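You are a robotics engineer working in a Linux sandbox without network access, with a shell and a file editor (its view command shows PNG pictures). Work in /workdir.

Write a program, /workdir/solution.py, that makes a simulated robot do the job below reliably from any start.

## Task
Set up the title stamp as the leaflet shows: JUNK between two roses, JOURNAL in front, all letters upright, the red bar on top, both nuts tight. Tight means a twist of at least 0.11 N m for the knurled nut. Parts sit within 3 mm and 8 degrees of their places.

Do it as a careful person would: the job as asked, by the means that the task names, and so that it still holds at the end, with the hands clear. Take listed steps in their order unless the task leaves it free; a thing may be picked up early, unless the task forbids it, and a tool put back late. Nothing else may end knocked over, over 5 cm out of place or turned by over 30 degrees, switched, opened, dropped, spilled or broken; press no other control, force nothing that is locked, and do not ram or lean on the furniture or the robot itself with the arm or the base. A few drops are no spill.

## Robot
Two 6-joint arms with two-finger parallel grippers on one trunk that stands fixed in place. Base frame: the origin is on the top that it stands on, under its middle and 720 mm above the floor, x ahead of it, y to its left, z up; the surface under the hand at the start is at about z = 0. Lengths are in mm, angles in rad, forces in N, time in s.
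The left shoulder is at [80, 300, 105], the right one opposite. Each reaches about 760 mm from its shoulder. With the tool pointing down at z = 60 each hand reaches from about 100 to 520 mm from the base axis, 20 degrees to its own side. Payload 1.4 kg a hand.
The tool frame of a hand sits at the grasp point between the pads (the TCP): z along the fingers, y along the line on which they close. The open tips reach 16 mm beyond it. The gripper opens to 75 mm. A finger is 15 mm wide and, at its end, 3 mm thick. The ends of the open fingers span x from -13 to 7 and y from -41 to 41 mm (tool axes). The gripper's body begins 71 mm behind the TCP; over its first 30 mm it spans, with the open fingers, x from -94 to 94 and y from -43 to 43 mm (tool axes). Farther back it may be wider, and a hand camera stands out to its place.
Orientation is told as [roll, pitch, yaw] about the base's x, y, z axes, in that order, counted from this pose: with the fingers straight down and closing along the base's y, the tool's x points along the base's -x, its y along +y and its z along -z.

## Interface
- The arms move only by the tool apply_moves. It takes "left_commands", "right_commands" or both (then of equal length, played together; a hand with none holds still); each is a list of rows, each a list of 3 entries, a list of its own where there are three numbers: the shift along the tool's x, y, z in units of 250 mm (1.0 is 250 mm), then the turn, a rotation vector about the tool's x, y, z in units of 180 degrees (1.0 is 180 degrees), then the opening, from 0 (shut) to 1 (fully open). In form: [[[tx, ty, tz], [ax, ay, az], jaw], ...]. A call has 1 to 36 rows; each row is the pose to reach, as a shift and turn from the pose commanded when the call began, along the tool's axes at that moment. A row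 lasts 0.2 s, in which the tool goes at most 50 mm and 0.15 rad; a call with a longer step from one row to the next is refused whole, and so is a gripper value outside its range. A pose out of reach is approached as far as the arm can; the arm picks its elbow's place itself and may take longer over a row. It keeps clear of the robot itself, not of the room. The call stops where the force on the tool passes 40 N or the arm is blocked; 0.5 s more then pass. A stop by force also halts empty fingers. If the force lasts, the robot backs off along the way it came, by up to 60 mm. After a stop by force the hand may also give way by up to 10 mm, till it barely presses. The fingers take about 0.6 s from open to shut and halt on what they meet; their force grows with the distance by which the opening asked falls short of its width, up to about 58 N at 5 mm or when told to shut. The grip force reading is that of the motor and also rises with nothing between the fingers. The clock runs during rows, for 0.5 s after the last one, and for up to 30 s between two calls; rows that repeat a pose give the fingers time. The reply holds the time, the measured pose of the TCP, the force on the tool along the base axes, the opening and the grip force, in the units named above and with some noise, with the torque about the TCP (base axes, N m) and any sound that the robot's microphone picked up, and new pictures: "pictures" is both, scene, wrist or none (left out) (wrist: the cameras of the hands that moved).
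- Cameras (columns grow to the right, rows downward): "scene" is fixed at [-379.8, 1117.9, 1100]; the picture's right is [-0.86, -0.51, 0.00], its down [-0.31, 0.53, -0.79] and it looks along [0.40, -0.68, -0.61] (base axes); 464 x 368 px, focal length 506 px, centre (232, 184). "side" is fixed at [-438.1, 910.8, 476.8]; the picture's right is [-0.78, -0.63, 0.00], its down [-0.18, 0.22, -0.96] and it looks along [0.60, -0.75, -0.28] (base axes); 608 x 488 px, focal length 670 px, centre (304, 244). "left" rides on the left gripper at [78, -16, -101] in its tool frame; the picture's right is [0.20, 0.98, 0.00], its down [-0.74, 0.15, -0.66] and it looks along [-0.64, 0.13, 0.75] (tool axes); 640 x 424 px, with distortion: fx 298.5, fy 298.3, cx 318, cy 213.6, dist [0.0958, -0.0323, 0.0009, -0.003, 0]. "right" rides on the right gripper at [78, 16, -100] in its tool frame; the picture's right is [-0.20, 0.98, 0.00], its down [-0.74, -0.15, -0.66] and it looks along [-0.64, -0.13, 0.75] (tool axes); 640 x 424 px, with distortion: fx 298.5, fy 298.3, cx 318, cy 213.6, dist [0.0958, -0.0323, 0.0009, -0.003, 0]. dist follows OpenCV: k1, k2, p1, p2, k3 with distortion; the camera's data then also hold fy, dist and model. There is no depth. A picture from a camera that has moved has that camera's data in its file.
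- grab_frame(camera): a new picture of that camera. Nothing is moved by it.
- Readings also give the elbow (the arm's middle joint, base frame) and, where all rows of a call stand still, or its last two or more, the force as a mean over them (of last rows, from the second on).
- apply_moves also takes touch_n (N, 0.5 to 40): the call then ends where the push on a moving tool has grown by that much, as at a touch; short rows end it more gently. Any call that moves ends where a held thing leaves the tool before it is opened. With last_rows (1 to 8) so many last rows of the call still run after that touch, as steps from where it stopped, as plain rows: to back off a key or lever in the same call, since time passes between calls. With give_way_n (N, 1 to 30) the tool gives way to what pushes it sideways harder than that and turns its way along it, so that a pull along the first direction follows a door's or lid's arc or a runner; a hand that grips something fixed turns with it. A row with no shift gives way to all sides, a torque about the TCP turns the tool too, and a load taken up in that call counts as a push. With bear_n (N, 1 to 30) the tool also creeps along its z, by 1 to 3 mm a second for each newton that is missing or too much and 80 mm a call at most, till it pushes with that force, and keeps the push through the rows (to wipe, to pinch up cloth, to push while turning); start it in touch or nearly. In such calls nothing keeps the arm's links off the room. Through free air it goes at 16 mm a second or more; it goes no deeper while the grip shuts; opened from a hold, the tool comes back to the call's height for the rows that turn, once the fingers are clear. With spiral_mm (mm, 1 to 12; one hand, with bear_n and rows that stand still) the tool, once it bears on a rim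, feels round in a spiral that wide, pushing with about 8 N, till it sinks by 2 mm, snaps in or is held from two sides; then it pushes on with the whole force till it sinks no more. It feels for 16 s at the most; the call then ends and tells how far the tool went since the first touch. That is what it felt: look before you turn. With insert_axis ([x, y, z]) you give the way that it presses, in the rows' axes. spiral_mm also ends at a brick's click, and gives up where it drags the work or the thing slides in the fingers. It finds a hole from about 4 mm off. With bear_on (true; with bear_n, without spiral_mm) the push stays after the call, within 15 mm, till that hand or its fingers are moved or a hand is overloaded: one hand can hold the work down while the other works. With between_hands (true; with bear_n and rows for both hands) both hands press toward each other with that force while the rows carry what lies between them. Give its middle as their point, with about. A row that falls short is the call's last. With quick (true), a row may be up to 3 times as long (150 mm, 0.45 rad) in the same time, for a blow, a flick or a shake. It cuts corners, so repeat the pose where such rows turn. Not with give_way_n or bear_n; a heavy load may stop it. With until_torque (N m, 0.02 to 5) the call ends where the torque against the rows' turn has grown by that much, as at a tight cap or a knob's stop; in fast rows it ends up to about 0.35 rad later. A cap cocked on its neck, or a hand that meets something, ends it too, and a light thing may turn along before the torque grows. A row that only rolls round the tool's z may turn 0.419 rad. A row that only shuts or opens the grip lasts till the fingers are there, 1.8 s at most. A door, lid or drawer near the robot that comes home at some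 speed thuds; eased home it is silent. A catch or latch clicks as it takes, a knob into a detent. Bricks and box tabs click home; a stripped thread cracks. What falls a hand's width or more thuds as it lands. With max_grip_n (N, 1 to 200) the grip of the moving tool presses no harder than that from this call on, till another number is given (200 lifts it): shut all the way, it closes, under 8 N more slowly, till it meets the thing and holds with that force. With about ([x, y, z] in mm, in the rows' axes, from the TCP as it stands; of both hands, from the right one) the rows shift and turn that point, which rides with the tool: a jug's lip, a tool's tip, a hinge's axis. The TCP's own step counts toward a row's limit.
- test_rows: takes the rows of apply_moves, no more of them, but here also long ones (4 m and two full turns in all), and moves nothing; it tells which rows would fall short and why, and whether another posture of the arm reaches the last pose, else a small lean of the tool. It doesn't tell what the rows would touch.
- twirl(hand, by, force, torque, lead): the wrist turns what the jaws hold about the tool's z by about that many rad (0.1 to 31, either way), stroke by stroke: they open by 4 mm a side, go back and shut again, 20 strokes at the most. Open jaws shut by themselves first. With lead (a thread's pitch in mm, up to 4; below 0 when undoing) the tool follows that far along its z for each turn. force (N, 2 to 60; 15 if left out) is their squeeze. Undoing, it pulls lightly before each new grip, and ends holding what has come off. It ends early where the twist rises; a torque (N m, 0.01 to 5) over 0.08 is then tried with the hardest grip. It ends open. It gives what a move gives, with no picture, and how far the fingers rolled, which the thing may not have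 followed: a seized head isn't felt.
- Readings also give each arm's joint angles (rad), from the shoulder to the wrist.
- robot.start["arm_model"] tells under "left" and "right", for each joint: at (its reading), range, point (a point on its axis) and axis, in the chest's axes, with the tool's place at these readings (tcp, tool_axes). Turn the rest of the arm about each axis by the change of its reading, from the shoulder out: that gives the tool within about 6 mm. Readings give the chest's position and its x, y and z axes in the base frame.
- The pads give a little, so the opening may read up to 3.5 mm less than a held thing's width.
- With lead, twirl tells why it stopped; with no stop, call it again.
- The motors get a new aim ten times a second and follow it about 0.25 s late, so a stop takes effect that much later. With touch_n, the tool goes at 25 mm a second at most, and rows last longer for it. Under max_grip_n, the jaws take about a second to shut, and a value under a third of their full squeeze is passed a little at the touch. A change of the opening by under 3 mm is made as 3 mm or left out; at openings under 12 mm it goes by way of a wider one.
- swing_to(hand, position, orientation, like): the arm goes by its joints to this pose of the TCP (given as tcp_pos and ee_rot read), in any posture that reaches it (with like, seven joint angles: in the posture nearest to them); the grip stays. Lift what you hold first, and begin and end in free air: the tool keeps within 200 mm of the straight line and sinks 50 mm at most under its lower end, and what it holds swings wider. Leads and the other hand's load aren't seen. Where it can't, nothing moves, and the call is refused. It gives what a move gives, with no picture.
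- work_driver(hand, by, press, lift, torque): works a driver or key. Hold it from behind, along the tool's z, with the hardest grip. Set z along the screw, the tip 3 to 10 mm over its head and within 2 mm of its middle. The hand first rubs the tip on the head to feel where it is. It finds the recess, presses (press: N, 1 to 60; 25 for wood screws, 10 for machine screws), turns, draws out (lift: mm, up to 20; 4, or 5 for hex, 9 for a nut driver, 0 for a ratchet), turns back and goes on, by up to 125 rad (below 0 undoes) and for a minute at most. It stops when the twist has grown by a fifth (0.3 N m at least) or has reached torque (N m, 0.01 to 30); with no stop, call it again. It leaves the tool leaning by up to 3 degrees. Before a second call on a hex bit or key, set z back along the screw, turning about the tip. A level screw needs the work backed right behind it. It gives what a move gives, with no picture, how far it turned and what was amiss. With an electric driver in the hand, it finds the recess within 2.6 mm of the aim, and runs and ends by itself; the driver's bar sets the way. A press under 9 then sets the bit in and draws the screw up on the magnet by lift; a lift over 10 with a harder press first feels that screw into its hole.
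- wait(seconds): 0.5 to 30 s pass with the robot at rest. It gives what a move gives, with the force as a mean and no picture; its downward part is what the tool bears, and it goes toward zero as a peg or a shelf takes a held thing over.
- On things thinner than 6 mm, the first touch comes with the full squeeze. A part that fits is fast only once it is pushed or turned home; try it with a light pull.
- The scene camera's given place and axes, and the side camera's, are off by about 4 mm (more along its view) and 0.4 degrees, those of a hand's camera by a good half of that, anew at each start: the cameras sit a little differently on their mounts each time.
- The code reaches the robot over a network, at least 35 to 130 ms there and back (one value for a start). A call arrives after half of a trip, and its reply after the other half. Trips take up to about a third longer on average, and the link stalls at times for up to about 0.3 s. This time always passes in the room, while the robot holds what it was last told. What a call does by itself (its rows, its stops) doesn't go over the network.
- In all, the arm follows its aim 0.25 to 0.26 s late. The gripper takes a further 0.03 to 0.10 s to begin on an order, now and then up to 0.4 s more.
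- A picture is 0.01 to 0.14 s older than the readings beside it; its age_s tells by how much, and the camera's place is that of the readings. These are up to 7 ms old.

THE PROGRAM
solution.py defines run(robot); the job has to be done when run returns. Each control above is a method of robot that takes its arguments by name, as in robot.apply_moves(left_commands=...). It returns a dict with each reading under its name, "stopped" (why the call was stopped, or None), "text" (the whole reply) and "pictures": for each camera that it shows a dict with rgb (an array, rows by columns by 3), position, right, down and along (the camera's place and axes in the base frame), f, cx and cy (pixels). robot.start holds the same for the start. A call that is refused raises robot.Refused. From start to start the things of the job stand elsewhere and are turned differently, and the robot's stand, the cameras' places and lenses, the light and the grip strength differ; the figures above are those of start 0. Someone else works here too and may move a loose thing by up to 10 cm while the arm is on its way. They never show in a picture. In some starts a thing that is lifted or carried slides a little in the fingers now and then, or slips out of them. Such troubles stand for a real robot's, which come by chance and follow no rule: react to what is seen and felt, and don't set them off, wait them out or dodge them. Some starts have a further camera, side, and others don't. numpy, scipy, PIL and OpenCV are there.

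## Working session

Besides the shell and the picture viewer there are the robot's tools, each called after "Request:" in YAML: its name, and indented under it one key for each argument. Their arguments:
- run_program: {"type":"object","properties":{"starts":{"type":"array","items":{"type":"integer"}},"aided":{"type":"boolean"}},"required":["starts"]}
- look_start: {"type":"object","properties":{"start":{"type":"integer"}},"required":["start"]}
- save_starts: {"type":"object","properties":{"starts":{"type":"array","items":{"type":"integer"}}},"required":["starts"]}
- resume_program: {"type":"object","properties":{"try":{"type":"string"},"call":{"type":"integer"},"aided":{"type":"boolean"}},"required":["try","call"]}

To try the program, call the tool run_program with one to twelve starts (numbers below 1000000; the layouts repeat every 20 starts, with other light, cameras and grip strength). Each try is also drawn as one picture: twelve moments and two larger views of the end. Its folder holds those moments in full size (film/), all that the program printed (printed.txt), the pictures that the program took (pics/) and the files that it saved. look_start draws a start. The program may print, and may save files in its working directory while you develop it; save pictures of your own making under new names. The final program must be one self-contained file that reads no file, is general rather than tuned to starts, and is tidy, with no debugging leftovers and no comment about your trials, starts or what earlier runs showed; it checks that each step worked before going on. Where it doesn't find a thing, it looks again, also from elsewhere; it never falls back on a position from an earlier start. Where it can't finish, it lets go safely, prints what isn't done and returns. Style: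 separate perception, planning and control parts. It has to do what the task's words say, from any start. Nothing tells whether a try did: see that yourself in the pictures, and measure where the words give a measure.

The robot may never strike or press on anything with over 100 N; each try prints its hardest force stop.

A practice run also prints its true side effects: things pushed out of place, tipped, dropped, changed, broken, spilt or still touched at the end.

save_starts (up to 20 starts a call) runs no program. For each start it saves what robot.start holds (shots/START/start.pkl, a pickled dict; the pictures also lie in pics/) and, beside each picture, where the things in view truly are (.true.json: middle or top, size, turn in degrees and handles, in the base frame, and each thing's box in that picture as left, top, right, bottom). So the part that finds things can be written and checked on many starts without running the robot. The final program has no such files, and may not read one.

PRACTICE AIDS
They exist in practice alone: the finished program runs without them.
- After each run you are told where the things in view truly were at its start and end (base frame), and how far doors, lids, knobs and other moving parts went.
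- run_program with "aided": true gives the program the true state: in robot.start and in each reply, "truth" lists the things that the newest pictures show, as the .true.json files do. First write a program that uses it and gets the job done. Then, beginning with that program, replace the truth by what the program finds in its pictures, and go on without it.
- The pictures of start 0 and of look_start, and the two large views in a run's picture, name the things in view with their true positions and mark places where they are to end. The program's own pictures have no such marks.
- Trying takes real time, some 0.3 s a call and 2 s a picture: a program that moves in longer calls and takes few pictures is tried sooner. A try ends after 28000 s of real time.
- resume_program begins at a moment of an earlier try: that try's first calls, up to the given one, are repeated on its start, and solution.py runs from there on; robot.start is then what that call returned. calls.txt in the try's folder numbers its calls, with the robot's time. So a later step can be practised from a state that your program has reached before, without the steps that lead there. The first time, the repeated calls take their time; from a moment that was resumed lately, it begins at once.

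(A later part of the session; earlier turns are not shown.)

```bash
cd /workdir && cat src/q_skills.py
```

```text
# ======================================================================================
# Control: taking, seating and screwing
# ======================================================================================

class Setback(Exception):
    """A step went wrong in a way that looking again and starting it anew may mend."""


class Hands:
    """Both arms; one works while the other keeps out of its way."""
    FIRST_LOOKS = [(270, 110, -0.3), (270, 30, -0.3), (220, 110, -0.6), (330, 110, -0.3), (270, 200, -0.6)]
    MOST_SWING = np.radians(7.5)
    STROKE, MOST_STROKES = 3.1, 24
    RUN_GRIP, RUN_TORQUE, FINAL_GRIP, FINAL_TORQUE = 15, 0.12, 30, 0.22

    def __init__(self, robot, scene):
        self.scene, self.busy = scene, None
        self.arms = [Arm(robot, side, scene) for side in SIDES]

    def find_bearings(self):
        """Has each arm measure its camera's mount and find the kit."""
        for arm in self.arms:
            sign = SIDES[arm.side]
            calibrated = arm.calibrate()
            self.use(arm)
            for x, y, yaw in self.FIRST_LOOKS:
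                arm.move(tool_pose(x, sign * y, 150, sign * yaw), opening=0 if calibrated else None, look=True)
                calibrated = calibrated or arm.calibrate()
                if calibrated and arm.lock():
                    break
            else:
                raise Setback(f"the {arm.side} hand's camera doesn't find the holder")

    def use(self, arm):
        """Parks the arm that worked last, unless it is this one."""
        busy, self.busy = self.busy, None
        if busy and busy is not arm:
            home = inverse(busy.tracker.kit) @ tool_pose(215, SIDES[busy.side] * 320, 140)
            busy.move(*plan_route(busy, home, self.scene.obstacles()))
            for other in self.arms:
                other.tested.clear()        # the arm now parked may have been in the way
        self.busy = arm

    def travel(self, arm, goal, opening=None):
        self.use(arm)
        if opening is not None:
            arm.opening = opening
        stopped = arm.move(*plan_route(arm, goal, self.scene.obstacles(but=arm.load)), look=True)
        self.check_hold(arm)
        if stopped:
            raise Setback(stopped)

    def look_at(self, point, rolls=(None,)):
        """Pictures of a point, taken with the wrist at each of these turns as far as that can be done."""
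        views = []
        for roll in rolls:
            plan = plan_look(self.arms, point, roll)
            if plan:
                self.travel(*plan, opening=0)
                views.append(plan[0].view)
        return [view for view in views if view.fitted]

    def check_hold(self, arm):
        if arm.load and not arm.holds(arm.span):
            thing, arm.load = arm.load, None
            self.scene.forget(thing)
            raise Setback(f"the {thing} slipped out")

    def take(self, arm, thing, grasp):
        handling = HANDLING[type(thing)]

        def miss(height):
            return np.abs(twist_to(arm.tool, raised(thing.pose @ grasp.pose, height)))

        def approach(height, tolerance, **options):
            for _ in range(4):
                if (miss(height) < (tolerance, tolerance, 2 * tolerance, 0.05, 0.05, 0.05)).all():
                    return
                arm.move(raised(thing.pose @ grasp.pose, height), fine=True, look=True, **options)
                self.scene.locate(thing, arm.view)
            if miss(height)[:3].max() > 3 * tolerance:
                raise Setback(f"the hand can't get at the {thing}")

        def sight():
            if not self.scene.locate(thing, arm.view):
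                self.scene.forget(thing)
                raise Setback(f"the {thing} isn't where it was")

        def note_grip():
            arm.grip = thing.squared(inverse(arm.tool) @ thing.pose)
            thing.pose = arm.tool @ arm.grip

        self.travel(arm, raised(thing.pose @ grasp.pose, 25), opening=grasp.width + grasp.room)
        sight()
        approach(25, 3.5)
        if grasp.room < 10:
            approach(14, 1.0, touch_n=10)
        approach(0, 1.1, touch_n=10)
        before = arm.tool
        arm.move(opening=0, look=True, max_grip_n=handling.grip)
        if not arm.holds(grasp.width):
            self.scene.forget(thing)
            raise Setback(f"the hand missed the {thing}")
        if arm.tool[2, 3] - before[2, 3] > 0.8:     # it may have lifted the thing by an unknown part of that
            arm.move(opening=grasp.width + min(handling.slack, grasp.room))
            arm.move(opening=0, look=True, max_grip_n=handling.grip)
        note_grip()
        self.scene.locate(thing, arm.view)
        note_grip()
        arm.load, arm.span = thing, grasp.width
        arm.move(raised(arm.tool, handling.lift), fine=True, step=15, look=True)
        self.review(arm)

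    def review(self, arm):
        """After a move with a load: where the load and the holder now are."""
        self.check_hold(arm)
        arm.load.follow(arm.view, arm.tool, self.scene.obstacles(but=arm.load))
        arm.grip = inverse(arm.tool) @ arm.load.pose
        self.scene.holder.locate(arm.view, self.scene.boxes())

    def insert(self, arm, seat, index):
        """Brings the load over a seat that it has to go into or onto, and lets it in.

        Just over the rim, each correction is made by way of a little lift. The joints then already
        trail as they do in going down, and the load doesn't swerve on the last of its way.
        """
        thing, marks = arm.load, HANDLING[type(arm.load)].marks
        aside = np.zeros(3)

        def tool_at(height):
            return pose(aside + (0, 0, height)) @ seat.goal(index) @ inverse(arm.grip)

        def offsets():
            return carry(thing.pose, marks) - carry(seat.goal(index), marks) - aside

        def go(*heights, **options):
            arm.move(*map(tool_at, heights), fine=True, look=True, **options)
            self.review(arm)

        def align(tolerance, *heights, **options):
            for _ in range(7):
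                if np.abs(offsets()[:, :2]).max() < tolerance and np.abs(offsets()[:, 2] - heights[-1]).max() < 2.5:
                    return
                go(*heights, **options)

        def is_in():
            if np.linalg.norm(twist_to(first_grip, arm.grip)[3:]) > self.MOST_SWING:
                raise Setback(f"the {thing} has swung in the fingers")
            return offsets()[:, 2].max() < max(seat.depth - 3, 2.0)

        self.travel(arm, tool_at(seat.height))
        self.review(arm)
        first_grip = arm.grip
        for attempt, shift in enumerate(((0, 0), (0, 0), (1.1, 0), (-1.1, 0), (0, 1.1), (0, -1.1))):
            align(2.5, seat.height)
            aside = arm.tool[:3, :2] @ shift * (1, 1, 0)
            align(seat.play, seat.depth + 12, seat.depth + 3, touch_n=8)
            go(-1, touch_n=8)
            if not is_in() and attempt % 2 and offsets()[:, 2].min() < seat.depth + 3:
                arm.move(hold=10, look=True, bear_n=4, spiral_mm=3)
                self.review(arm)
            if is_in():
                break
            if offsets()[:, 2].min() > seat.depth + 5 and attempt:
                raise Setback(f"something is in the way of the {thing}")
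        else:
            raise Setback(f"the {thing} won't go into its place")
        aside = np.zeros(3)
        for _ in range(2):
            if offsets()[:, 2].max() > 2.5:
                go(-1, touch_n=10)

    def set_down(self, arm, seat):
        """Lowers the load onto the mat till it touches."""
        def tool_at(height):
            return raised(seat.goal(), height) @ inverse(arm.grip)

        self.travel(arm, tool_at(seat.height))
        self.review(arm)
        arm.move(tool_at(seat.height), fine=True, look=True)
        for _ in range(3):
            before = arm.tool
            arm.move(tool_at(-7), fine=True, touch_n=7, step=5)
            if before[2, 3] - arm.tool[2, 3] < 1.5 or arm.tool[2, 3] < tool_at(1)[2, 3]:
                break
        self.check_hold(arm)

    def let_go(self, arm):
        """Opens the hand and raises it till the fingers are well above the thing."""
        thing, arm.load = arm.load, None
        arm.move(opening=arm.span + HANDLING[type(thing)].slack, hold=2)
        overlap = max(box.top for box in thing.boxes()) - carry(arm.tool, hand_points(0))[:, 2].min()
        arm.move(raised(arm.tool, max(28, overlap + 16)), fine=True, look=True, step=15)

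    def transfer(self, plan):
        self.take(plan.arm, plan.thing, plan.grasp)
        if plan.seat.depth:
            self.insert(plan.arm, plan.seat, plan.index)
        else:
            self.set_down(plan.arm, plan.seat)
        plan.thing.pose = plan.seat.goal(plan.index)
        self.let_go(plan.arm)

    def stand_by(self):
        """After a setback: sets down what is held, and brings the hand up."""
        arm = self.busy
        if arm is None or not arm.locked:
            return
        if arm.load is None:
            arm.move(opening=min(max(arm.width() + 8, arm.opening), FULL_OPENING), hold=2)
            arm.move(eased(arm, raised(arm.tool, max(0, 120 - arm.tool[2, 3]))), look=True, step=20)
            return
        thing, seat = arm.load, plan_set_down(arm, SURROUNDS + self.scene.obstacles(but=arm.load))
        with contextlib.suppress(Setback):
            if seat:
                self.set_down(arm, seat)
                thing.pose = seat.goal()
        if arm.load:
            self.let_go(arm)
            self.scene.forget(thing)

    def tighten(self, nut, stud_y):
        """Runs a nut that sits on its stud down, stroke by stroke, and tightens it."""
        arm = min(self.arms, key=lambda arm: plan_distance(arm.base(), (0, stud_y)))
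        opening = 2 * NUT_R + HANDLING[Nut].slack

        def tool_at(height):
            x, y, z = nut.pose[:3, 3]
            return tool_pose(x, y, z + 8 + height, arm.bearing((x, y)) + self.STROKE / 2)

        def measure():
            self.scene.holder.locate(arm.view, self.scene.boxes())
            nut.pose = level_pose(*carry(self.scene.holder.pose, (0, stud_y, 0))[:2], nut.pose[2, 3])
            if not nut.locate_on_stud(arm.view, 0.8):
                raise Setback("the nut isn't seen on its stud")

        def take_hold(force):
            for _ in range(4):
                measure()
                if (np.abs(twist_to(arm.tool, tool_at(0))[:3]) < 1.2).all():
                    break
                arm.move(tool_at(0), fine=True, look=True, touch_n=10)
            arm.move(opening=0, max_grip_n=force)
            if not arm.holds(2 * NUT_R):
                raise Setback("the hand missed the nut")

        def turn_back():
            arm.move(opening=opening)
            arm.roll(arm.roll_of(arm.tool) - self.STROKE / 2, look=True)

        self.travel(arm, tool_at(18), opening=opening)
        for count in range(self.MOST_STROKES):
            take_hold(self.RUN_GRIP)
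            if count < 2 and nut.pose[2, 3] > NUT_DOWN_Z + 4:
                stopped = arm.roll(self.STROKE, step=0.3, bear_n=3)
            else:
                stopped = arm.roll(self.STROKE, until_torque=self.RUN_TORQUE)
            nut.pose[2, 3] = max(NUT_DOWN_Z, nut.pose[2, 3] - LEAD * self.STROKE / (2 * np.pi))
            turn_back()
            if stopped and nut.pose[2, 3] < NUT_DOWN_Z + 2.5:
                take_hold(self.FINAL_GRIP)
                stopped = arm.roll(0.6, step=0.02, until_torque=self.FINAL_TORQUE)
                turn_back()
                if stopped:
                    arm.move(raised(arm.tool, 28), fine=True, look=True)
                    return
        raise Setback("the nut doesn't get tight")
```

```bash
cd /workdir && diff -r /tmp/src_bak7 src; cat src/a_head.py src/g_things.py
```

```text
diff -r /tmp/src_bak7/g_things.py src/g_things.py
198,209d197
< class Stud(Thing):
<     """The threaded end of one of the holder's studs. Its frame lies on the table."""
< 
<     @staticmethod
<     def edges(eye):
<         return cylinder_edges(THREAD_R, BAR_SEATED_Z, STUD_Z, eye, 0.6, 14)
< 
<     def locate(self, view, obstacles):
<         in_sight = view.sees([carry(self.pose, (0, 0, STUD_Z + 3))], obstacles).all()
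<         return in_sight and self._adopt(fit_lying([view], self, spread((0.8, 0.8, 0.001), 0.001), obstacles), 16)
< 
< 
diff -r /tmp/src_bak7/n_plan.py src/n_plan.py
98,99c98
<     """The nut comes down from high enough for the stud to show under it."""
<     return Seat(pose((0, 0, NUT_STARTED_Z)), 12, Stud(holder.pose @ pose((0, y, 0))), PILOT, 0.4, 32)
---
>     return Seat(pose((0, y, NUT_STARTED_Z)), 12, holder, PILOT, 0.4, 22)
diff -r /tmp/src_bak7/q_skills.py src/q_skills.py
11a12
>     MOST_SWING = np.radians(7.5)
113,114c114,115
<     def review(self, arm, seat=None):
<         """After a move with a load: where the load, the holder and the seat now are."""
---
>     def review(self, arm):
>         """After a move with a load: where the load and the holder now are."""
118,119c119
<         for target in {self.scene.holder, seat and seat.on} - {None}:
<             target.locate(arm.view, self.scene.boxes())
---
>         self.scene.holder.locate(arm.view, self.scene.boxes())
122c122,126
<         """Brings the load over a seat that it has to go into or onto, and lets it in."""
---
>         """Brings the load over a seat that it has to go into or onto, and lets it in.
> 
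>         Just over the rim, each correction is made by way of a little lift. The joints then already
>         trail as they do in going down, and the load doesn't swerve on the last of its way.
>         """
132,134c136,138
<         def go(height, **options):
<             arm.move(tool_at(height), fine=True, look=True, **options)
<             self.review(arm, seat)
---
>         def go(*heights, **options):
>             arm.move(*map(tool_at, heights), fine=True, look=True, **options)
>             self.review(arm)
136c140
<         def align(height, tolerance, **options):
---
>         def align(tolerance, *heights, **options):
138c142
<                 if np.abs(offsets()[:, :2]).max() < tolerance and np.abs(offsets()[:, 2] - height).max() < 2.5:
---
>                 if np.abs(offsets()[:, :2]).max() < tolerance and np.abs(offsets()[:, 2] - heights[-1]).max() < 2.5:
140c144
<                 go(height, **options)
---
>                 go(*heights, **options)
142a147,148
>             if np.linalg.norm(twist_to(first_grip, arm.grip)[3:]) > self.MOST_SWING:
>                 raise Setback(f"the {thing} has swung in the fingers")
146,148c152,155
<         self.review(arm, seat)
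<         for attempt, shift in enumerate(((0, 0), (0, 0), (0.9, 0), (-0.9, 0), (0, 0.9), (0, -0.9))):
<             align(seat.height, 2.5)
---
>         self.review(arm)
>         first_grip = arm.grip
>         for attempt, shift in enumerate(((0, 0), (0, 0), (1.1, 0), (-1.1, 0), (0, 1.1), (0, -1.1))):
>             align(2.5, seat.height)
150c157
<             align(seat.depth + 3, seat.play, touch_n=8)
---
>             align(seat.play, seat.depth + 12, seat.depth + 3, touch_n=8)
154c161
<                 self.review(arm, seat)
---
>                 self.review(arm)
"""Sets up the title stamp: thirteen stamps, the pressure bar and two knurled nuts.

The motors' readings are too rough for this work, so every wrist picture is fitted to a drawing
of the kit. That gives the hand's true pose in the kit frame, whose origin lies under the
holder's middle, with x away from the robot, y along the rows to the left and z up.
Lengths are in mm, angles in rad, and poses are 4 x 4 matrices.
"""
import collections
import contextlib
import copy
import functools
import itertools

import cv2
import numpy as np
from scipy import ndimage
from scipy.spatial.transform import Rotation


# ======================================================================================
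# The kit and the hand
# ======================================================================================

MAT_Z = 6.0
MAT_X, MAT_Y = (-95.0, 165.0), (-390.0, 390.0)
GRID_X, GRID_Y = np.arange(-84.9, 160, 20), np.arange(-379.9, 381, 20)
HOLDER_HALF, HOLDER_Z, HOLDER_PLAY = (38.0, 95.0), 22.0, 1.8
POCKET_HALF, PITCH, ROW_X = 8.4, 19.0, 21.0
STUD_Y, SHOULDER_R, SHOULDER_Z, THREAD_R, STUD_Z = 82.0, 6.5, 48.0, 3.0, 64.5
RACK_HALF, RACK_Z = (14.0, 90.0), 15.0
RACKS = [(x, y) for x in (-25.0, 35.0) for y in (220.0, -220.0)]
STAMP_HALF, STAMP_LENGTH, RUBBER_HALF, RUBBER_THICK = 7.0, 42.0, 6.3, 2.5
LABEL_Z = MAT_Z + STAMP_LENGTH
BAR_HALF, BAR_THICK, BAR_HOLE_R, BAR_RESTING_Z = (17.0, 95.0), 5.0, 3.4, 19.0
KNOB_R, KNOB_Z = 11.0, (14.0, 29.0)        # heights above the bar's top
NUT_R, NUT_HOLE_R, NUT_HEIGHT = 12.0, 3.1, 11.0
PILOT, LEAD = 5.0, 1.0      # how far a nut slides onto its stud before the thread takes; the thread's pitch
BAR_SEATED_Z = SHOULDER_Z + BAR_THICK
NUT_STARTED_Z, NUT_DOWN_Z = STUD_Z - PILOT + NUT_HEIGHT, BAR_SEATED_Z + NUT_HEIGHT
# The cleats round the holder and the bar's stands: middle, half sizes and top.
BLOCKS = ([(x, y, (4, 15), 17) for x in (43, -43) for y in (73, -73)] + [(0, y, (20, 4), 17) for y in (100, -100)]
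          + [(110, y, (14, 4), 14) for y in (50, -50)])

EASEL_X, EASEL_LEAN = 180.0, 0.33       # the leaflet stands behind this, leaning back

BACK_ROW, FRONT_ROW = "*JUNK*", "JOURNAL"      # from the left; * is a rose
POCKETS = [(glyph, x, ((len(row) - 1) / 2 - i) * PITCH)
           for row, x in ((BACK_ROW, ROW_X), (FRONT_ROW, -ROW_X)) for i, glyph in enumerate(row)]

SIDES = {"left": 1, "right": -1}
FULL_OPENING = 75.0
# A finger in the tool frame: its side toward the camera, and at each z its far side and thickness.
FINGER_NEAR = 6.5
FINGER = [(16.0, -5.0, 3.0), (10.0, -10.0, 4.0), (-12.0, -30.0, 7.8), (-41.0, -57.0, 20.0), (-53.0, -94.0, 30.0),
          (-62.0, -94.0, 30.0)]


# ======================================================================================
# Perception: following the loose things
# ======================================================================================

class Thing:
    """A loose thing. Its frame is centred on its top, with z out of it.

    MIDDLE: the middle of the part that is gripped. UPRIGHT: the tilt up to which it stands as it should.
    """
    MIDDLE, UPRIGHT = (0, 0, 0), np.radians(8)

    def __init__(self, place):
        self.pose = place

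    def moved_to(self, place):
        twin = copy.copy(self)
        twin.pose = place
        return twin

    def middle(self):
        return carry(self.pose, self.MIDDLE)

    def is_upright(self):
        return tilt_of(self.pose) < self.UPRIGHT

    def is_made_up_for_by(self, found):
        """Whether finding that thing ends the search for this one."""
        return type(found) is type(self)

    def inherit(self, former):
        """Takes over what no picture shows from the entry that it had before it went missing."""

    def squared(self, grip):
        """Its pose in the tool frame once the pads have pressed it straight between them."""
        return self._centred(grip, aligning(grip[:3, 2], grip[:3, 2] * (1, 0, 1)))

    def _centred(self, grip, turn):
        grip = nudged(grip, np.r_[0, 0, 0, turn])
        grip[1, 3] -= carry(grip, self.MIDDLE)[1]
        return grip

    def _adopt(self, fit, count, support=0.6):
        good = fit.count >= count and fit.support >= support
        if good:
            self.pose = fit.pose
        return good

    def locate(self, view, obstacles):
        """Corrects the pose from a picture; False if the thing isn't about where it was."""
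        fit = fit_thing([view], self, pose(self.middle()), spread((0.8, 0.8, 0.2), (0.2, 0.2, 1.5)),
                        lambda _, points: view.sees(points, obstacles))
        return self._adopt(fit, 12, 0.45)


class Stamp(Thing):
    """Its x points to the letter's top. The glyph is None while the label hasn't been read."""
    MIDDLE = (0, 0, -STAMP_LENGTH / 2)

    def __init__(self, place, glyph=None):
        super().__init__(place)
        self.glyph = glyph

    def __str__(self):
        return {None: "stamp", "*": "rose stamp"}.get(self.glyph, f"stamp {self.glyph}")

    def boxes(self):
        return [Box(self.pose @ pose(self.MIDDLE), (STAMP_HALF, STAMP_HALF, STAMP_LENGTH / 2))]

    @staticmethod
    def edges(eye):
        """The edges that show from a point of its own frame."""
        joint = RUBBER_THICK - STAMP_LENGTH
        wood = Box.standing(0, 0, (STAMP_HALF,) * 2, 0, joint)
        rubber = Box.standing(0, 0, (RUBBER_HALF,) * 2, joint, -STAMP_LENGTH)
        upper, lower = block_edges(wood, eye, CREASE, 3.0), block_edges(rubber, eye, RED, 3.0)
        upper[upper[:, 2] < joint + 0.1, 9] = LIGHT
        lower = lower[(lower[:, 2] < 0.1 - STAMP_LENGTH) & ~wood.hides(eye, lower[:, :3])]
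        return np.concatenate([upper[~rubber.hides(eye, upper[:, :3])], lower])

    def is_made_up_for_by(self, found):
        """Fallen stamps can't be told apart, so any will do but a spare one."""
        return isinstance(found, Stamp) and (found.glyph in (None, self.glyph, *BACK_ROW, *FRONT_ROW) or not self.glyph)

    def squared(self, grip):
        across = np.abs(grip[1, :3]).argmax()
        return self._centred(grip, aligning(grip[:3, across], (0, grip[1, across], 0)))

    def locate(self, view, obstacles):
        if self.glyph is None:
            return super().locate(view, obstacles)
        reader = LabelReader(view, self.pose, 5)
        label = reader.follow(self.glyph)
        if label.score > max(0.55, reader.read().score - 0.1):
            self.pose = label.pose
            return True
        prior = spread((1, 1, 0.01), (0.01, 0.01, 1))
        return reader.is_washed_out() and self._adopt(fit_lying([view], self, prior, obstacles), 18)

    def follow(self, view, tool, obstacles):
        """Corrects the pose if the picture shows that the stamp has slid along itself in the fingers."""
        if self.glyph is None:
            return
        label = LabelReader(view, self.pose, 7).follow(self.glyph)
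        eye = view.camera[:3, 3]
        (slide, _), gap = nearest_approach(self.pose[:3, 3], self.pose[:3, 2], eye, label.pose[:3, 3] - eye)
        if label.score > 0.6 and gap < 1.5 and abs(slide) > 1.2:
            self.pose = self.pose @ pose((0, 0, slide))


class Bar(Thing):
    """Its frame is centred on the plate's top, with y along it."""
    MIDDLE, UPRIGHT = (0, 0, np.mean(KNOB_Z)), np.radians(30)

    def __str__(self):
        return "pressure bar"

    def boxes(self):
        return [Box(self.pose @ pose((0, 0, -BAR_THICK / 2)), (*BAR_HALF, BAR_THICK / 2)),
                Box(self.pose @ pose((0, 0, KNOB_Z[1] / 2)), (KNOB_R, KNOB_R, KNOB_Z[1] / 2))]

    @staticmethod
    def edges(eye):
        plate, post = Bar(np.eye(4)).boxes()
        face = 0 if eye[2] > 0 else -BAR_THICK
        holes = [row for y in (STUD_Y, -STUD_Y) for row in edge_circle(0, y, face, BAR_HOLE_R, CREASE, 10)]
        flat = np.concatenate([block_edges(plate, eye, RED, 7.0), holes])
        knob = cylinder_edges(KNOB_R, *KNOB_Z, eye, 1.4)
        return np.concatenate([flat[~post.hides(eye, flat[:, :3])], knob[~plate.hides(eye, knob[:, :3])]])

    def locate(self, view, obstacles):
        return self._adopt(fit_lying([view], self, spread(2.5, (1.5, 4, 1.2)), obstacles), 45)

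    def follow(self, view, tool, obstacles):
        """Corrects the pose for how the bar has slid or swung in the fingers."""
        prior = spread((0.7, 0.1, 2), (0.3, 4, 3))
        self._adopt(fit_held(view, tool, self, prior, obstacles), 35)


class Nut(Thing):
    """Both its faces look alike, but its thread takes only with the right one on top."""
    MIDDLE = (0, 0, -NUT_HEIGHT / 2)

    def __str__(self):
        return "knurled nut"

    def boxes(self):
        turns = (self.pose @ level_pose(*self.MIDDLE, yaw) for yaw in np.arange(4) * np.pi / 4)
        return [Box(middle, (0.95 * NUT_R, 0.4 * NUT_R, NUT_HEIGHT / 2)) for middle in turns]

    def turned_over(self):
        """The pose that looks the same, with the other face on top."""
        return self.pose @ pose((0, 0, -NUT_HEIGHT)) @ turned((0, np.pi, 0))

    def inherit(self, former):
        if np.linalg.norm(self.middle() - former.middle()) < 15 and self.pose[:3, 2] @ former.pose[:3, 2] < -0.7:
            self.pose = self.turned_over()

    @staticmethod
    def edges(eye):
        faces = [z for z, sign in ((0, 1), (-NUT_HEIGHT, -1)) if (eye[2] - z) * sign > 0]
        holes = [edge_circle(0, 0, z, NUT_HOLE_R, DARK, 14) for z in faces]
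        return np.concatenate([cylinder_edges(NUT_R, -NUT_HEIGHT, 0, eye, 0.8, 32)] + holes)

    def locate(self, view, obstacles):
        if not self.is_upright():
            return super().locate(view, obstacles)
        return self._adopt(fit_lying([view], self, spread((2, 2, 0.01), 0.01), obstacles), 20, 0.55)

    def locate_on_stud(self, view, doubt):
        """Like locate, for a nut on its stud whose height is known to within `doubt`."""
        return self._adopt(fit_lying([view], self, spread((0.6, 0.6, doubt), 0.1), []), 20, 0.45)

    def follow(self, view, tool, obstacles):
        """Corrects the pose if the picture shows that the nut has slid or swung in the fingers."""
        fit = fit_held(view, tool, self, spread((0.2, 0.2, 3), (0.5, 7, 0.5)), obstacles)
        if abs(fit.values[2]) > 1.8 or abs(fit.values[4]) > np.radians(8):
            self._adopt(fit, 22, 0.45)


class Holder(Thing):
    """Its frame lies on the table. It has a little play between its cleats."""

    def __init__(self):
        super().__init__(np.eye(4))

    @staticmethod
    def edges(eye):
        outline = slab_edges(edge_rectangle(0, 0, HOLDER_Z, HOLDER_HALF, GREEN, 6), HOLDER_Z - MAT_Z, eye)
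        pockets = [edge_rectangle(x, y, HOLDER_Z, (POCKET_HALF,) * 2, DARK, 6, 2) for _, x, y in POCKETS]
        return np.concatenate([outline] + pockets)

    def locate(self, view, obstacles):
        fit = fit_lying([view], self, spread((0.4, 0.4, 0.001), (0.001, 0.001, 0.2)), FIXED_BOXES + obstacles)
        ends = np.array([(0, STUD_Y, 0), (0, -STUD_Y, 0)])
        return np.abs(carry(fit.pose, ends) - ends).max() < HOLDER_PLAY and self._adopt(fit, 25, 0.5)


def boxes_of(things):
    return [box for thing in things for box in thing.boxes()]


def fit_thing(views, thing, pivot, prior, visible):
    """Fits a thing's pose to the pictures, moving it about the pose `pivot` and along its axes.

    visible(view, points) tells which points of the kit frame can be seen. The fit's `pose` is the result.
    """
    sights, arm = [], inverse(pivot) @ thing.pose
    for view in views:
        edges = thing.edges(carry(inverse(thing.pose), view.camera[:3, 3]))
        sights.append((view, edges[visible(view, carry(thing.pose, edges[:, :3]))], inverse(view.camera) @ pivot))
    fit = EdgeFit(sights, lambda x: nudged(np.eye(4), x) @ arm, prior)
    fit.pose = pivot @ fit.place(fit.values)
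    return fit


def fit_lying(views, thing, prior, obstacles):
    """Fits the pose of a thing that isn't held; the prior is in its own axes."""
    return fit_thing(views, thing, thing.pose @ pose(thing.MIDDLE), prior,
                     lambda view, points: view.sees(points, obstacles))


def fit_held(view, tool, thing, prior, obstacles):
    """Fits the pose of the thing between the fingers; the prior is in the tool's axes."""
    heights, far, thick = np.transpose(FINGER[::-1])

    def visible(_, points):
        eye = view.camera[:3, 3]
        rays = points[:, None] + np.linspace(0.005, 0.6, 60)[:, None] * (eye - points)[:, None]
        x, y, z = np.moveaxis(carry(inverse(tool), rays), -1, 0)
        y = np.abs(y) - view.opening / 2 - 0.5
        in_finger = ((z < heights[-1]) & (x < FINGER_NEAR) & (x > np.interp(z, heights, far))
                     & (y > 0) & (y < np.interp(z, heights, thick)))
        seen = ~in_finger.any(1)
        for box in obstacles:
            seen &= ~Box(box.middle, box.half + 0.7).hides(eye, points)
        return seen

    unmasked = copy.copy(view)
    unmasked.free = np.ones_like(view.free)
    return fit_thing([unmasked], thing, tool @ pose((0, 0, 10)), prior, visible)
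```

```bash
cd /workdir && cat src/p_arm.py src/z_run.py src/m_scene.py
```

```text
# ======================================================================================
# Control: one arm
# ======================================================================================

class Arm:
    """Moves one hand to true poses in the kit frame, and keeps track of it by its camera."""
    ROW_SHIFT, ROW_TURN, ROW_ROLL, ROWS = 42.0, 0.13, 0.41, 22
    MOST_LAG = np.array([5, 5, 5, 0.025, 0.025, 0.025])

    def __init__(self, robot, side, scene):
        self.robot, self.side, self.scene = robot, side, scene
        self.kinematics = Kinematics(robot.start, side)
        self.tracker, self.locked = Tracker(self.kinematics, np.eye(4)), False
        self.reply, self.opening = robot.start, FULL_OPENING
        self.command = self.reading()
        self.view = View(robot.start["pictures"][side], side, robot.start)
        self.nominal = self.mount = inverse(self.command) @ self.view.read
        self.tool, self.tested = self.command, {}
        self.load, self.grip, self.span = None, None, 0.0       # what it holds, that pose in the tool frame, its width

    def reading(self):
        axes = Rotation.from_euler("xyz", self.reply[self.side + "_ee_rot"]).as_matrix() @ TOOL_DOWN
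        return pose(self.reply[self.side + "_tcp_pos"], axes)

    def width(self):
        return self.reply[self.side + "_width"]

    def base(self):
        """Where the arm stands, in the kit frame."""
        return carry(inverse(self.tracker.kit), self.kinematics.points[0])

    def bearing(self, point):
        return np.arctan2(*(np.asarray(point)[:2] - self.base()[:2])[::-1])

    def roll_of(self, tool):
        """How far the wrist is turned from its middle."""
        return wrapped(yaw_of(tool[:3, :3] @ TOOL_DOWN) - self.bearing(tool[:3, 3]))

    def reaches(self, tool):
        return self.tracker.readings_for(tool @ self.mount, self.nominal)[1] > 0.04

    def clears_body(self, tool):
        """Whether the hand keeps clear of the robot's own body there, with some room to spare."""
        points = carry(tool, hand_points(FULL_OPENING))[:, :2]
        posts = self.base()[:2], inverse(self.tracker.kit)[:2, 3]
        gap, post = min(((np.linalg.norm(points - post, axis=1).min(), post) for post in posts), key=lambda p: p[0])
        key = tuple(np.round(tool[:3] * (10, 10, 10, 0.25)).flat)
        if gap < 110 and key not in self.tested:
            inward = np.r_[post - tool[:2, 3], 0] / plan_distance(post, tool[:3, 3])
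            clear = tool_pose(*(self.base()[:2] + (280, 0)), 130)
            way = self.between(self.tool, clear, np.inf) + self.between(clear, pose(10 * inward) @ tool, np.inf)
            rows = [self._row(self.command, self._command_for(stage)) for stage in way[::-6][::-1]]
            verdict = self.robot.test_rows(**{self.side + "_commands": rows})["text"]
            self.tested[key] = f"{len(rows)} (row" not in verdict
        return self.tested.get(key, True)

    def holds(self, width):
        return -4 < self.width() - width < 3

    def _command_for(self, tool):
        angles, _ = self.tracker.readings_for(tool @ self.mount, self.nominal)
        if angles is None:
            return self.command @ inverse(self.tool) @ tool
        return self.kinematics.forward(angles)

    def between(self, start, goal, step):
        """Poses along the straight way; the hand turns the way round that its wrist allows."""
        def split(tool):
            upright = tool[:3, :3] @ TOOL_DOWN
            return np.r_[tool[:3, 3], self.roll_of(tool), turn_of(upright @ rotation((0, 0, -yaw_of(upright))))]

        def joined(stage):
            return nudged(tool_pose(*stage[:3], self.bearing(stage) + stage[3]), np.r_[0, 0, 0, stage[4:]])

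        first, change = split(start), split(goal) - split(start)
        turn = max(np.linalg.norm(change[3:]), np.linalg.norm(twist_to(start, goal)[3:]))
        count = int(max(np.linalg.norm(change[:3]) / step, turn / self.ROW_TURN)) + 1
        return [joined(first + change * i / count) for i in range(1, count + 1)]

    def move(self, *waypoints, opening=None, look=False, fine=False, step=ROW_SHIFT, hold=1, **options):
        """Goes through the waypoints; returns why it was stopped, or None.

        A fine move counts from where the hand was last seen, which cancels the joints' lag. Any other
        ends in free air, where the reading shows how far the reckoning of the command has strayed.
        """
        if opening is not None:
            self.opening = opening
        lag = np.clip(twist_to(self._command_for(self.tool), self.command), -self.MOST_LAG, self.MOST_LAG) * fine
        commands, start = [], self.tool
        for goal in waypoints:
            *way, last = self.between(start, goal, step)
            way = way if fine else [eased(self, tool) for tool in way]
            commands += [nudged(self._command_for(tool), lag) for tool in way + [last] * (1 + hold)]
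            start = goal
        commands = commands or [self.command] * hold
        while commands:
            rows = self._rows(commands)
            stopped = self._play(rows, look and not commands, options)
            if stopped:
                if look and commands:
                    self.look()
                return stopped
        if waypoints and not fine:
            self.command = nudged(self.command, 0.4 * twist_to(self.command, self.reading()))
        return None

    def roll(self, angle, step=ROW_ROLL, look=False, **options):
        """Turns the hand about its true grasp point, clockwise from above; returns why it was stopped, or None."""
        angles = np.linspace(0, angle, int(abs(angle) / step) + 2)[1:]
        rows = [[[0, 0, 0], [0, 0, float(part / np.pi)], float(self.opening / FULL_OPENING)] for part in angles]
        pivot = (self.nominal @ nudged(np.eye(4), self.tracker.state[Tracker.MOUNT]) @ inverse(self.mount))[:3, 3]
        self.command = self.command @ pose(pivot) @ turned((0, 0, angle)) @ pose(-pivot)
        return self._play(rows, look, dict(options, about=pivot.tolist()))

    def _row(self, origin, command):
        relative = inverse(origin) @ command
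        return [(relative[:3, 3] / 250).tolist(), (turn_of(relative) / np.pi).tolist(),
                float(self.opening / FULL_OPENING)]

    def _rows(self, commands):
        """Takes the first commands off the list, as the rows of one call."""
        origin, rows = self.command, []
        while commands and len(rows) < self.ROWS:
            twist = twist_to(self.command, commands[0])
            excess = max(np.linalg.norm(twist[:3]) / 48, np.linalg.norm(twist[3:]) / 0.145)
            self.command = commands.pop(0) if excess <= 1 else nudged(self.command, twist / excess)
            rows.append(self._row(origin, self.command))
            if np.linalg.norm(rows[-1][1]) > 0.9:
                break
        return rows

    def _play(self, rows, look, options):
        """Has the robot play the rows and takes in its reply; returns why it stopped short, or None."""
        self.reply = self.robot.apply_moves(**{self.side + "_commands": rows}, pictures="wrist" if look else "none",
                                            **options)
        stopped = "the place is out of reach" if "out of reach" in self.reply["text"] else self.reply["stopped"]
        if stopped:
            self.command = self.reading()
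        elif "bear_n" in options:       # the command has crept along the tool's z
            self.command = self.command @ pose((0, 0, (inverse(self.command) @ self.reading())[2, 3]))
        if look:
            self._take_in(self.reply)
        else:
            angles = np.array(self.reply[self.side + "_joint angles"])[self.kinematics.joints]
            self.tool = self.tracker.camera(self.reading() @ self.nominal, angles) @ inverse(self.mount)
        return stopped

    def look(self):
        self.move(look=True)

    def _take_in(self, reply):
        self.view = View(reply["pictures"][self.side], self.side, reply)
        self.view.mask_hand(self.mount)
        if self.locked:
            if self.load:
                angles = self.view.angles[self.kinematics.joints]
                self.load.pose = self.tracker.camera(self.view.read, angles) @ inverse(self.mount) @ self.grip
            locate(self.view, self.tracker, self.scene.holder, self.scene.boxes())
        self.tool = self.view.camera @ inverse(self.mount)
        if self.load:
            self.load.pose = self.tool @ self.grip

    def calibrate(self):
        """Finds the camera's true place on the hand from the last picture of the open fingers."""
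        offset = measure_mount(self.view, self.nominal)
        self.view.mask_hand(self.mount)
        if offset is not None:
            self.mount = self.nominal @ nudged(np.eye(4), offset)
            self.tool = self.view.camera @ inverse(self.mount)
        return offset is not None

    def lock(self):
        """Finds the kit in the last picture."""
        tracker = lock_on(self.view, self.kinematics)
        if tracker:
            self.tracker, self.locked = tracker, True
        else:
            self.view.camera = self.view.read
        self.tool = self.view.camera @ inverse(self.mount)
        return self.locked


# ======================================================================================
# The job
# ======================================================================================

class Job:
    """The steps of the leaflet, each checked and tried anew after a setback."""
    SURVEY = [(5, -170), (5, -270), (105, -130), (105, 0), (105, 130), (5, 170), (5, 270)]
    SEARCH = list(itertools.product((-100, -25, 50, 125), range(-315, 316, 90)))
    ALL_ROUND = (-1.1, 0.0, 1.1)
    TRIES = 7

    def __init__(self, robot):
        self.scene = Scene()
        self.hands = Hands(robot, self.scene)
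        self.pockets = [Pocket(*pocket, self.scene.holder) for pocket in POCKETS]
        self.sweeps, self.tight = [(0, 0), (30, 45), (-15, -45)], set()

    # ---- Finding things and standing them up ----

    def survey(self):
        """Looks the kit over, and again from other sides while a part hasn't been seen."""
        self.hands.find_bearings()
        for roll, point in itertools.product((None, *self.ALL_ROUND[::2]), self.SURVEY):
            if roll is None or not self.scene.is_complete():
                for view in self.hands.look_at(point, [roll]):
                    self.scene.take_in(view)

    def search(self, kind, start, is_found):
        """Looks all round one point after another, from `start` outward, till is_found() says so.

        After each sweep of the whole mat that was in vain, the next takes other points; after the last, none.
        """
        grid = [np.add(point, shift) for shift in self.sweeps[:1] for point in self.SEARCH]
        points = [start] + sorted(grid, key=lambda point: plan_distance(point, start))
        for _ in range(2 * len(points)):
            if not points or is_found():
                break
            point = points.pop(0)
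            views = self.hands.look_at(point, self.ALL_ROUND)
            if len(views) < 2:
                continue
            if kind is Stamp:
                self.scene.check_stamps(views, point)
            for thing in FINDERS[kind](views, self.scene.boxes()):
                if thing.is_upright() or plan_distance(thing.middle(), point) < 35:
                    self.scene.add(thing)
                else:
                    points.insert(0, thing.middle())
        if not is_found():
            del self.sweeps[:1]

    def find(self, thing):
        """Searches for a missing thing till it, or something else that has fallen, turns up."""
        fallen = self.scene.fallen()

        def is_found():
            return thing not in self.scene.missing or self.scene.fallen() != fallen

        self.search(type(thing), thing.middle(), is_found)
        if not is_found():
            self.scene.missing.remove(thing)

    def free(self, things):
        """Takes one of the things out into the open, upright if that can be done at once; False if none can be got."""
        for thing in things:
            plan = plan_righting(self.hands.arms, thing, SURROUNDS + self.scene.obstacles(but=thing))
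            if plan:
                self.hands.transfer(plan)
                self.scene.forget(thing)
                self.find(thing)
                return True
        return False

    def restore(self):
        """Finds what has gone missing, and stands up what has fallen as far as it can be got at."""
        for _ in range(10):
            if not self.free(self.scene.fallen()):
                if not self.scene.missing:
                    return
                self.find(self.scene.missing[0])

    def bring(self, kind, suits, seats):
        """Takes a thing that suits to the first of the seats; returns the last transfer."""
        def candidates():
            return [thing for thing in self.scene.all_of(kind) if thing.is_upright() and suits(thing)]

        self.search(kind, seats[0].goal()[:3, 3], lambda: candidates() or self.scene.fallen(kind))
        things = candidates()
        if not things:
            raise Setback("it lies where the hand can't get at it" if self.scene.fallen(kind) else "it wasn't found")
        for _ in range(3):
            plan = plan_next(self.hands.arms, self.scene, things, seats)
            if plan is None:
                self.free(things)
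                break
            self.hands.transfer(plan)
            if plan.seat is seats[0]:
                return plan
            things = [plan.thing]
        raise Setback("no grasp was found for it")

    # ---- The steps ----

    def is_filled(self, pocket):
        return any(map(pocket.is_filled_by, self.scene.all_of(Stamp)))

    def set_stamp(self, pocket):
        def is_free(stamp):
            return stamp.glyph == pocket.glyph and not any(other.is_filled_by(stamp) for other in self.pockets)

        if self.is_filled(pocket):
            return
        squatter = self.scene.near(Stamp, pocket.goal()[:3, 3], 16)
        if squatter and squatter.is_upright() and not is_free(squatter):
            plan = plan_relay(self.hands.arms, squatter, None, SURROUNDS + self.scene.obstacles(but=squatter))
            if plan is None:
                raise Setback(f"the {squatter} is in the way")
            self.hands.transfer(plan)
        later = [other for other in self.pockets if other.glyph == pocket.glyph and not self.is_filled(other)]
        plan = self.bring(Stamp, is_free, [pocket] + [other for other in later if other is not pocket])
        if not self.scene.locate(plan.thing, plan.arm.view):
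            self.scene.forget(plan.thing)
        if not self.is_filled(pocket):
            raise Setback(f"the {plan.thing} doesn't sit right")

    def check_rows(self):
        """Looks at the stamps in the holder once more."""
        for y in (35, -35):
            for view in self.hands.look_at((0, y)):
                self.scene.holder.locate(view, self.scene.boxes())
                self.scene.check_stamps([view], (0, y))

    def set_bar(self):
        seat = bar_seat(self.scene.holder)

        def is_seated():
            bar = self.scene.near(Bar, (0, 0), 10)
            if bar and not any([self.scene.locate(bar, view) for view in self.hands.look_at((-10, 0))]):
                self.scene.forget(bar)
                raise Setback("the bar isn't seen on the studs")
            return bar and seat.holds(bar, 2.2, np.radians(2.5))

        if not is_seated():
            self.bring(Bar, lambda bar: True, [seat])
            if not is_seated():
                raise Setback("the bar doesn't sit on both studs")

    def set_nut(self, y):
        def is_loose(nut):
            return all(plan_distance(nut.middle(), (0, stud_y)) > 5 for stud_y in (STUD_Y, -STUD_Y))

        nut = self.scene.near(Nut, (0, y), 5)
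        if nut is None:
            others = [nut_seat(self.scene.holder, -y)] * (-y not in self.tight)
            plan = self.bring(Nut, is_loose, [nut_seat(self.scene.holder, y)] + others)
            nut = plan.thing
            if not nut.locate_on_stud(plan.arm.view, 3.5):
                self.scene.forget(nut)
                raise Setback("the nut isn't seen on its stud")
            if nut.pose[2, 3] < (NUT_STARTED_Z + NUT_DOWN_Z) / 2:
                nut.pose = level_pose(*nut.pose[:2, 3], NUT_DOWN_Z)
                nut.pose = nut.turned_over()
        if not nut.is_upright():
            raise Setback("the nut is upside down and slides over the thread")
        self.hands.tighten(nut, y)
        self.tight.add(y)

    def persist(self, step, *arguments):
        """Does a step; returns None, or what kept it from working."""
        reason = None
        for _ in range(self.TRIES):
            try:
                self.restore()
                return step(*arguments)
            except Setback as setback:
                self.hands.stand_by()
                if str(setback) == reason:
                    self.hands.use(None)
                reason = str(setback)
        return reason

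    def set_stamps(self):
        """Fills the back row, then the front row; returns what is still amiss."""
        reasons = {}
        for _ in range(3):
            for pocket in self.pockets:
                reasons[pocket] = self.persist(self.set_stamp, pocket)
            self.persist(self.check_rows)
            if all(map(self.is_filled, self.pockets)):
                break
        return [f"{Stamp(None, pocket.glyph)} ({reasons[pocket] or 'it does not sit right'})"
                for pocket in self.pockets if not self.is_filled(pocket)]

    def do(self):
        """Does the job; returns what isn't done."""
        self.survey()
        amiss = self.set_stamps()
        if amiss:
            return amiss + ["the bar", "the nuts"]
        reason = self.persist(self.set_bar)
        if reason:
            return [f"the bar ({reason})", "the nuts"]
        reasons = {side: self.persist(self.set_nut, sign * STUD_Y) for side, sign in SIDES.items()}
        return [f"the {side} nut ({reason})" for side, reason in reasons.items() if reason]


def run(robot):
    job = Job(robot)
    try:
        undone = job.do()
    except (Setback, robot.Refused) as trouble:
        undone = [f"the rest of the job ({trouble})"]
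        with contextlib.suppress(robot.Refused):
            job.hands.stand_by()
    with contextlib.suppress(robot.Refused):
        job.hands.use(None)
    print("Not done: " + "; ".join(undone) if undone else "The title stamp is set up.")
# ======================================================================================
# What is known of the loose things
# ======================================================================================

class Scene:
    """The loose things where they were last seen, and those that have gone from there."""

    def __init__(self):
        self.holder, self.things, self.missing = Holder(), [], []

    def all_of(self, kind):
        return [thing for thing in self.things if isinstance(thing, kind)]

    def near(self, kind, point, radius):
        return next((thing for thing in self.all_of(kind) if plan_distance(thing.middle(), point) < radius), None)

    def is_complete(self):
        """Whether all the parts of the title stamp have been seen."""
        glyphs = collections.Counter(stamp.glyph for stamp in self.all_of(Stamp))
        return not collections.Counter(BACK_ROW + FRONT_ROW) - glyphs and self.all_of(Bar) and self.all_of(Nut)[1:]

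    def boxes(self, but=None):
        return boxes_of(thing for thing in self.things if thing is not but)

    def obstacles(self, but=None):
        return FIXED_BOXES + self.boxes(but)

    def locate(self, thing, view):
        return thing.locate(view, self.obstacles(but=thing))

    def forget(self, thing):
        self.things.remove(thing)
        self.missing.append(thing)

    def fallen(self, kind=Thing):
        return [thing for thing in self.all_of(kind) if not thing.is_upright()]

    def check_stamps(self, views, point):
        """Forgets the standing stamps round a point whose labels don't show where they should."""
        for stamp in self.all_of(Stamp):
            if stamp.glyph and plan_distance(stamp.middle(), point) < 45:
                label = carry(stamp.pose, 1.2 * LABEL_GRID[::5])
                clear = [view for view in views if view.sees(label, self.obstacles(but=stamp)).all()]
                if clear and not any(self.locate(stamp, view) for view in clear):
                    self.forget(stamp)

    def add(self, thing):
        """Enters a thing that has been found, unless it is known, and strikes off the missing one that it may be."""
        if any(np.linalg.norm(known.middle() - thing.middle()) < 10 for known in self.all_of(type(thing))):
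            return
        self.things.append(thing)
        alike = [other for other in self.missing if other.is_made_up_for_by(thing)]
        if alike:
            former = min(alike, key=lambda other: plan_distance(other.middle(), thing.middle()))
            self.missing.remove(former)
            thing.inherit(former)

    def take_in(self, view):
        """Enters the things that one picture shows standing as they should."""
        found = [Stamp(label.pose, label.glyph) for label in find_labels(view)] + flat_nuts(view, self.obstacles())
        if not self.all_of(Bar):
            found += find_bars([view], self.boxes())
        for thing in found:
            self.add(thing)
```

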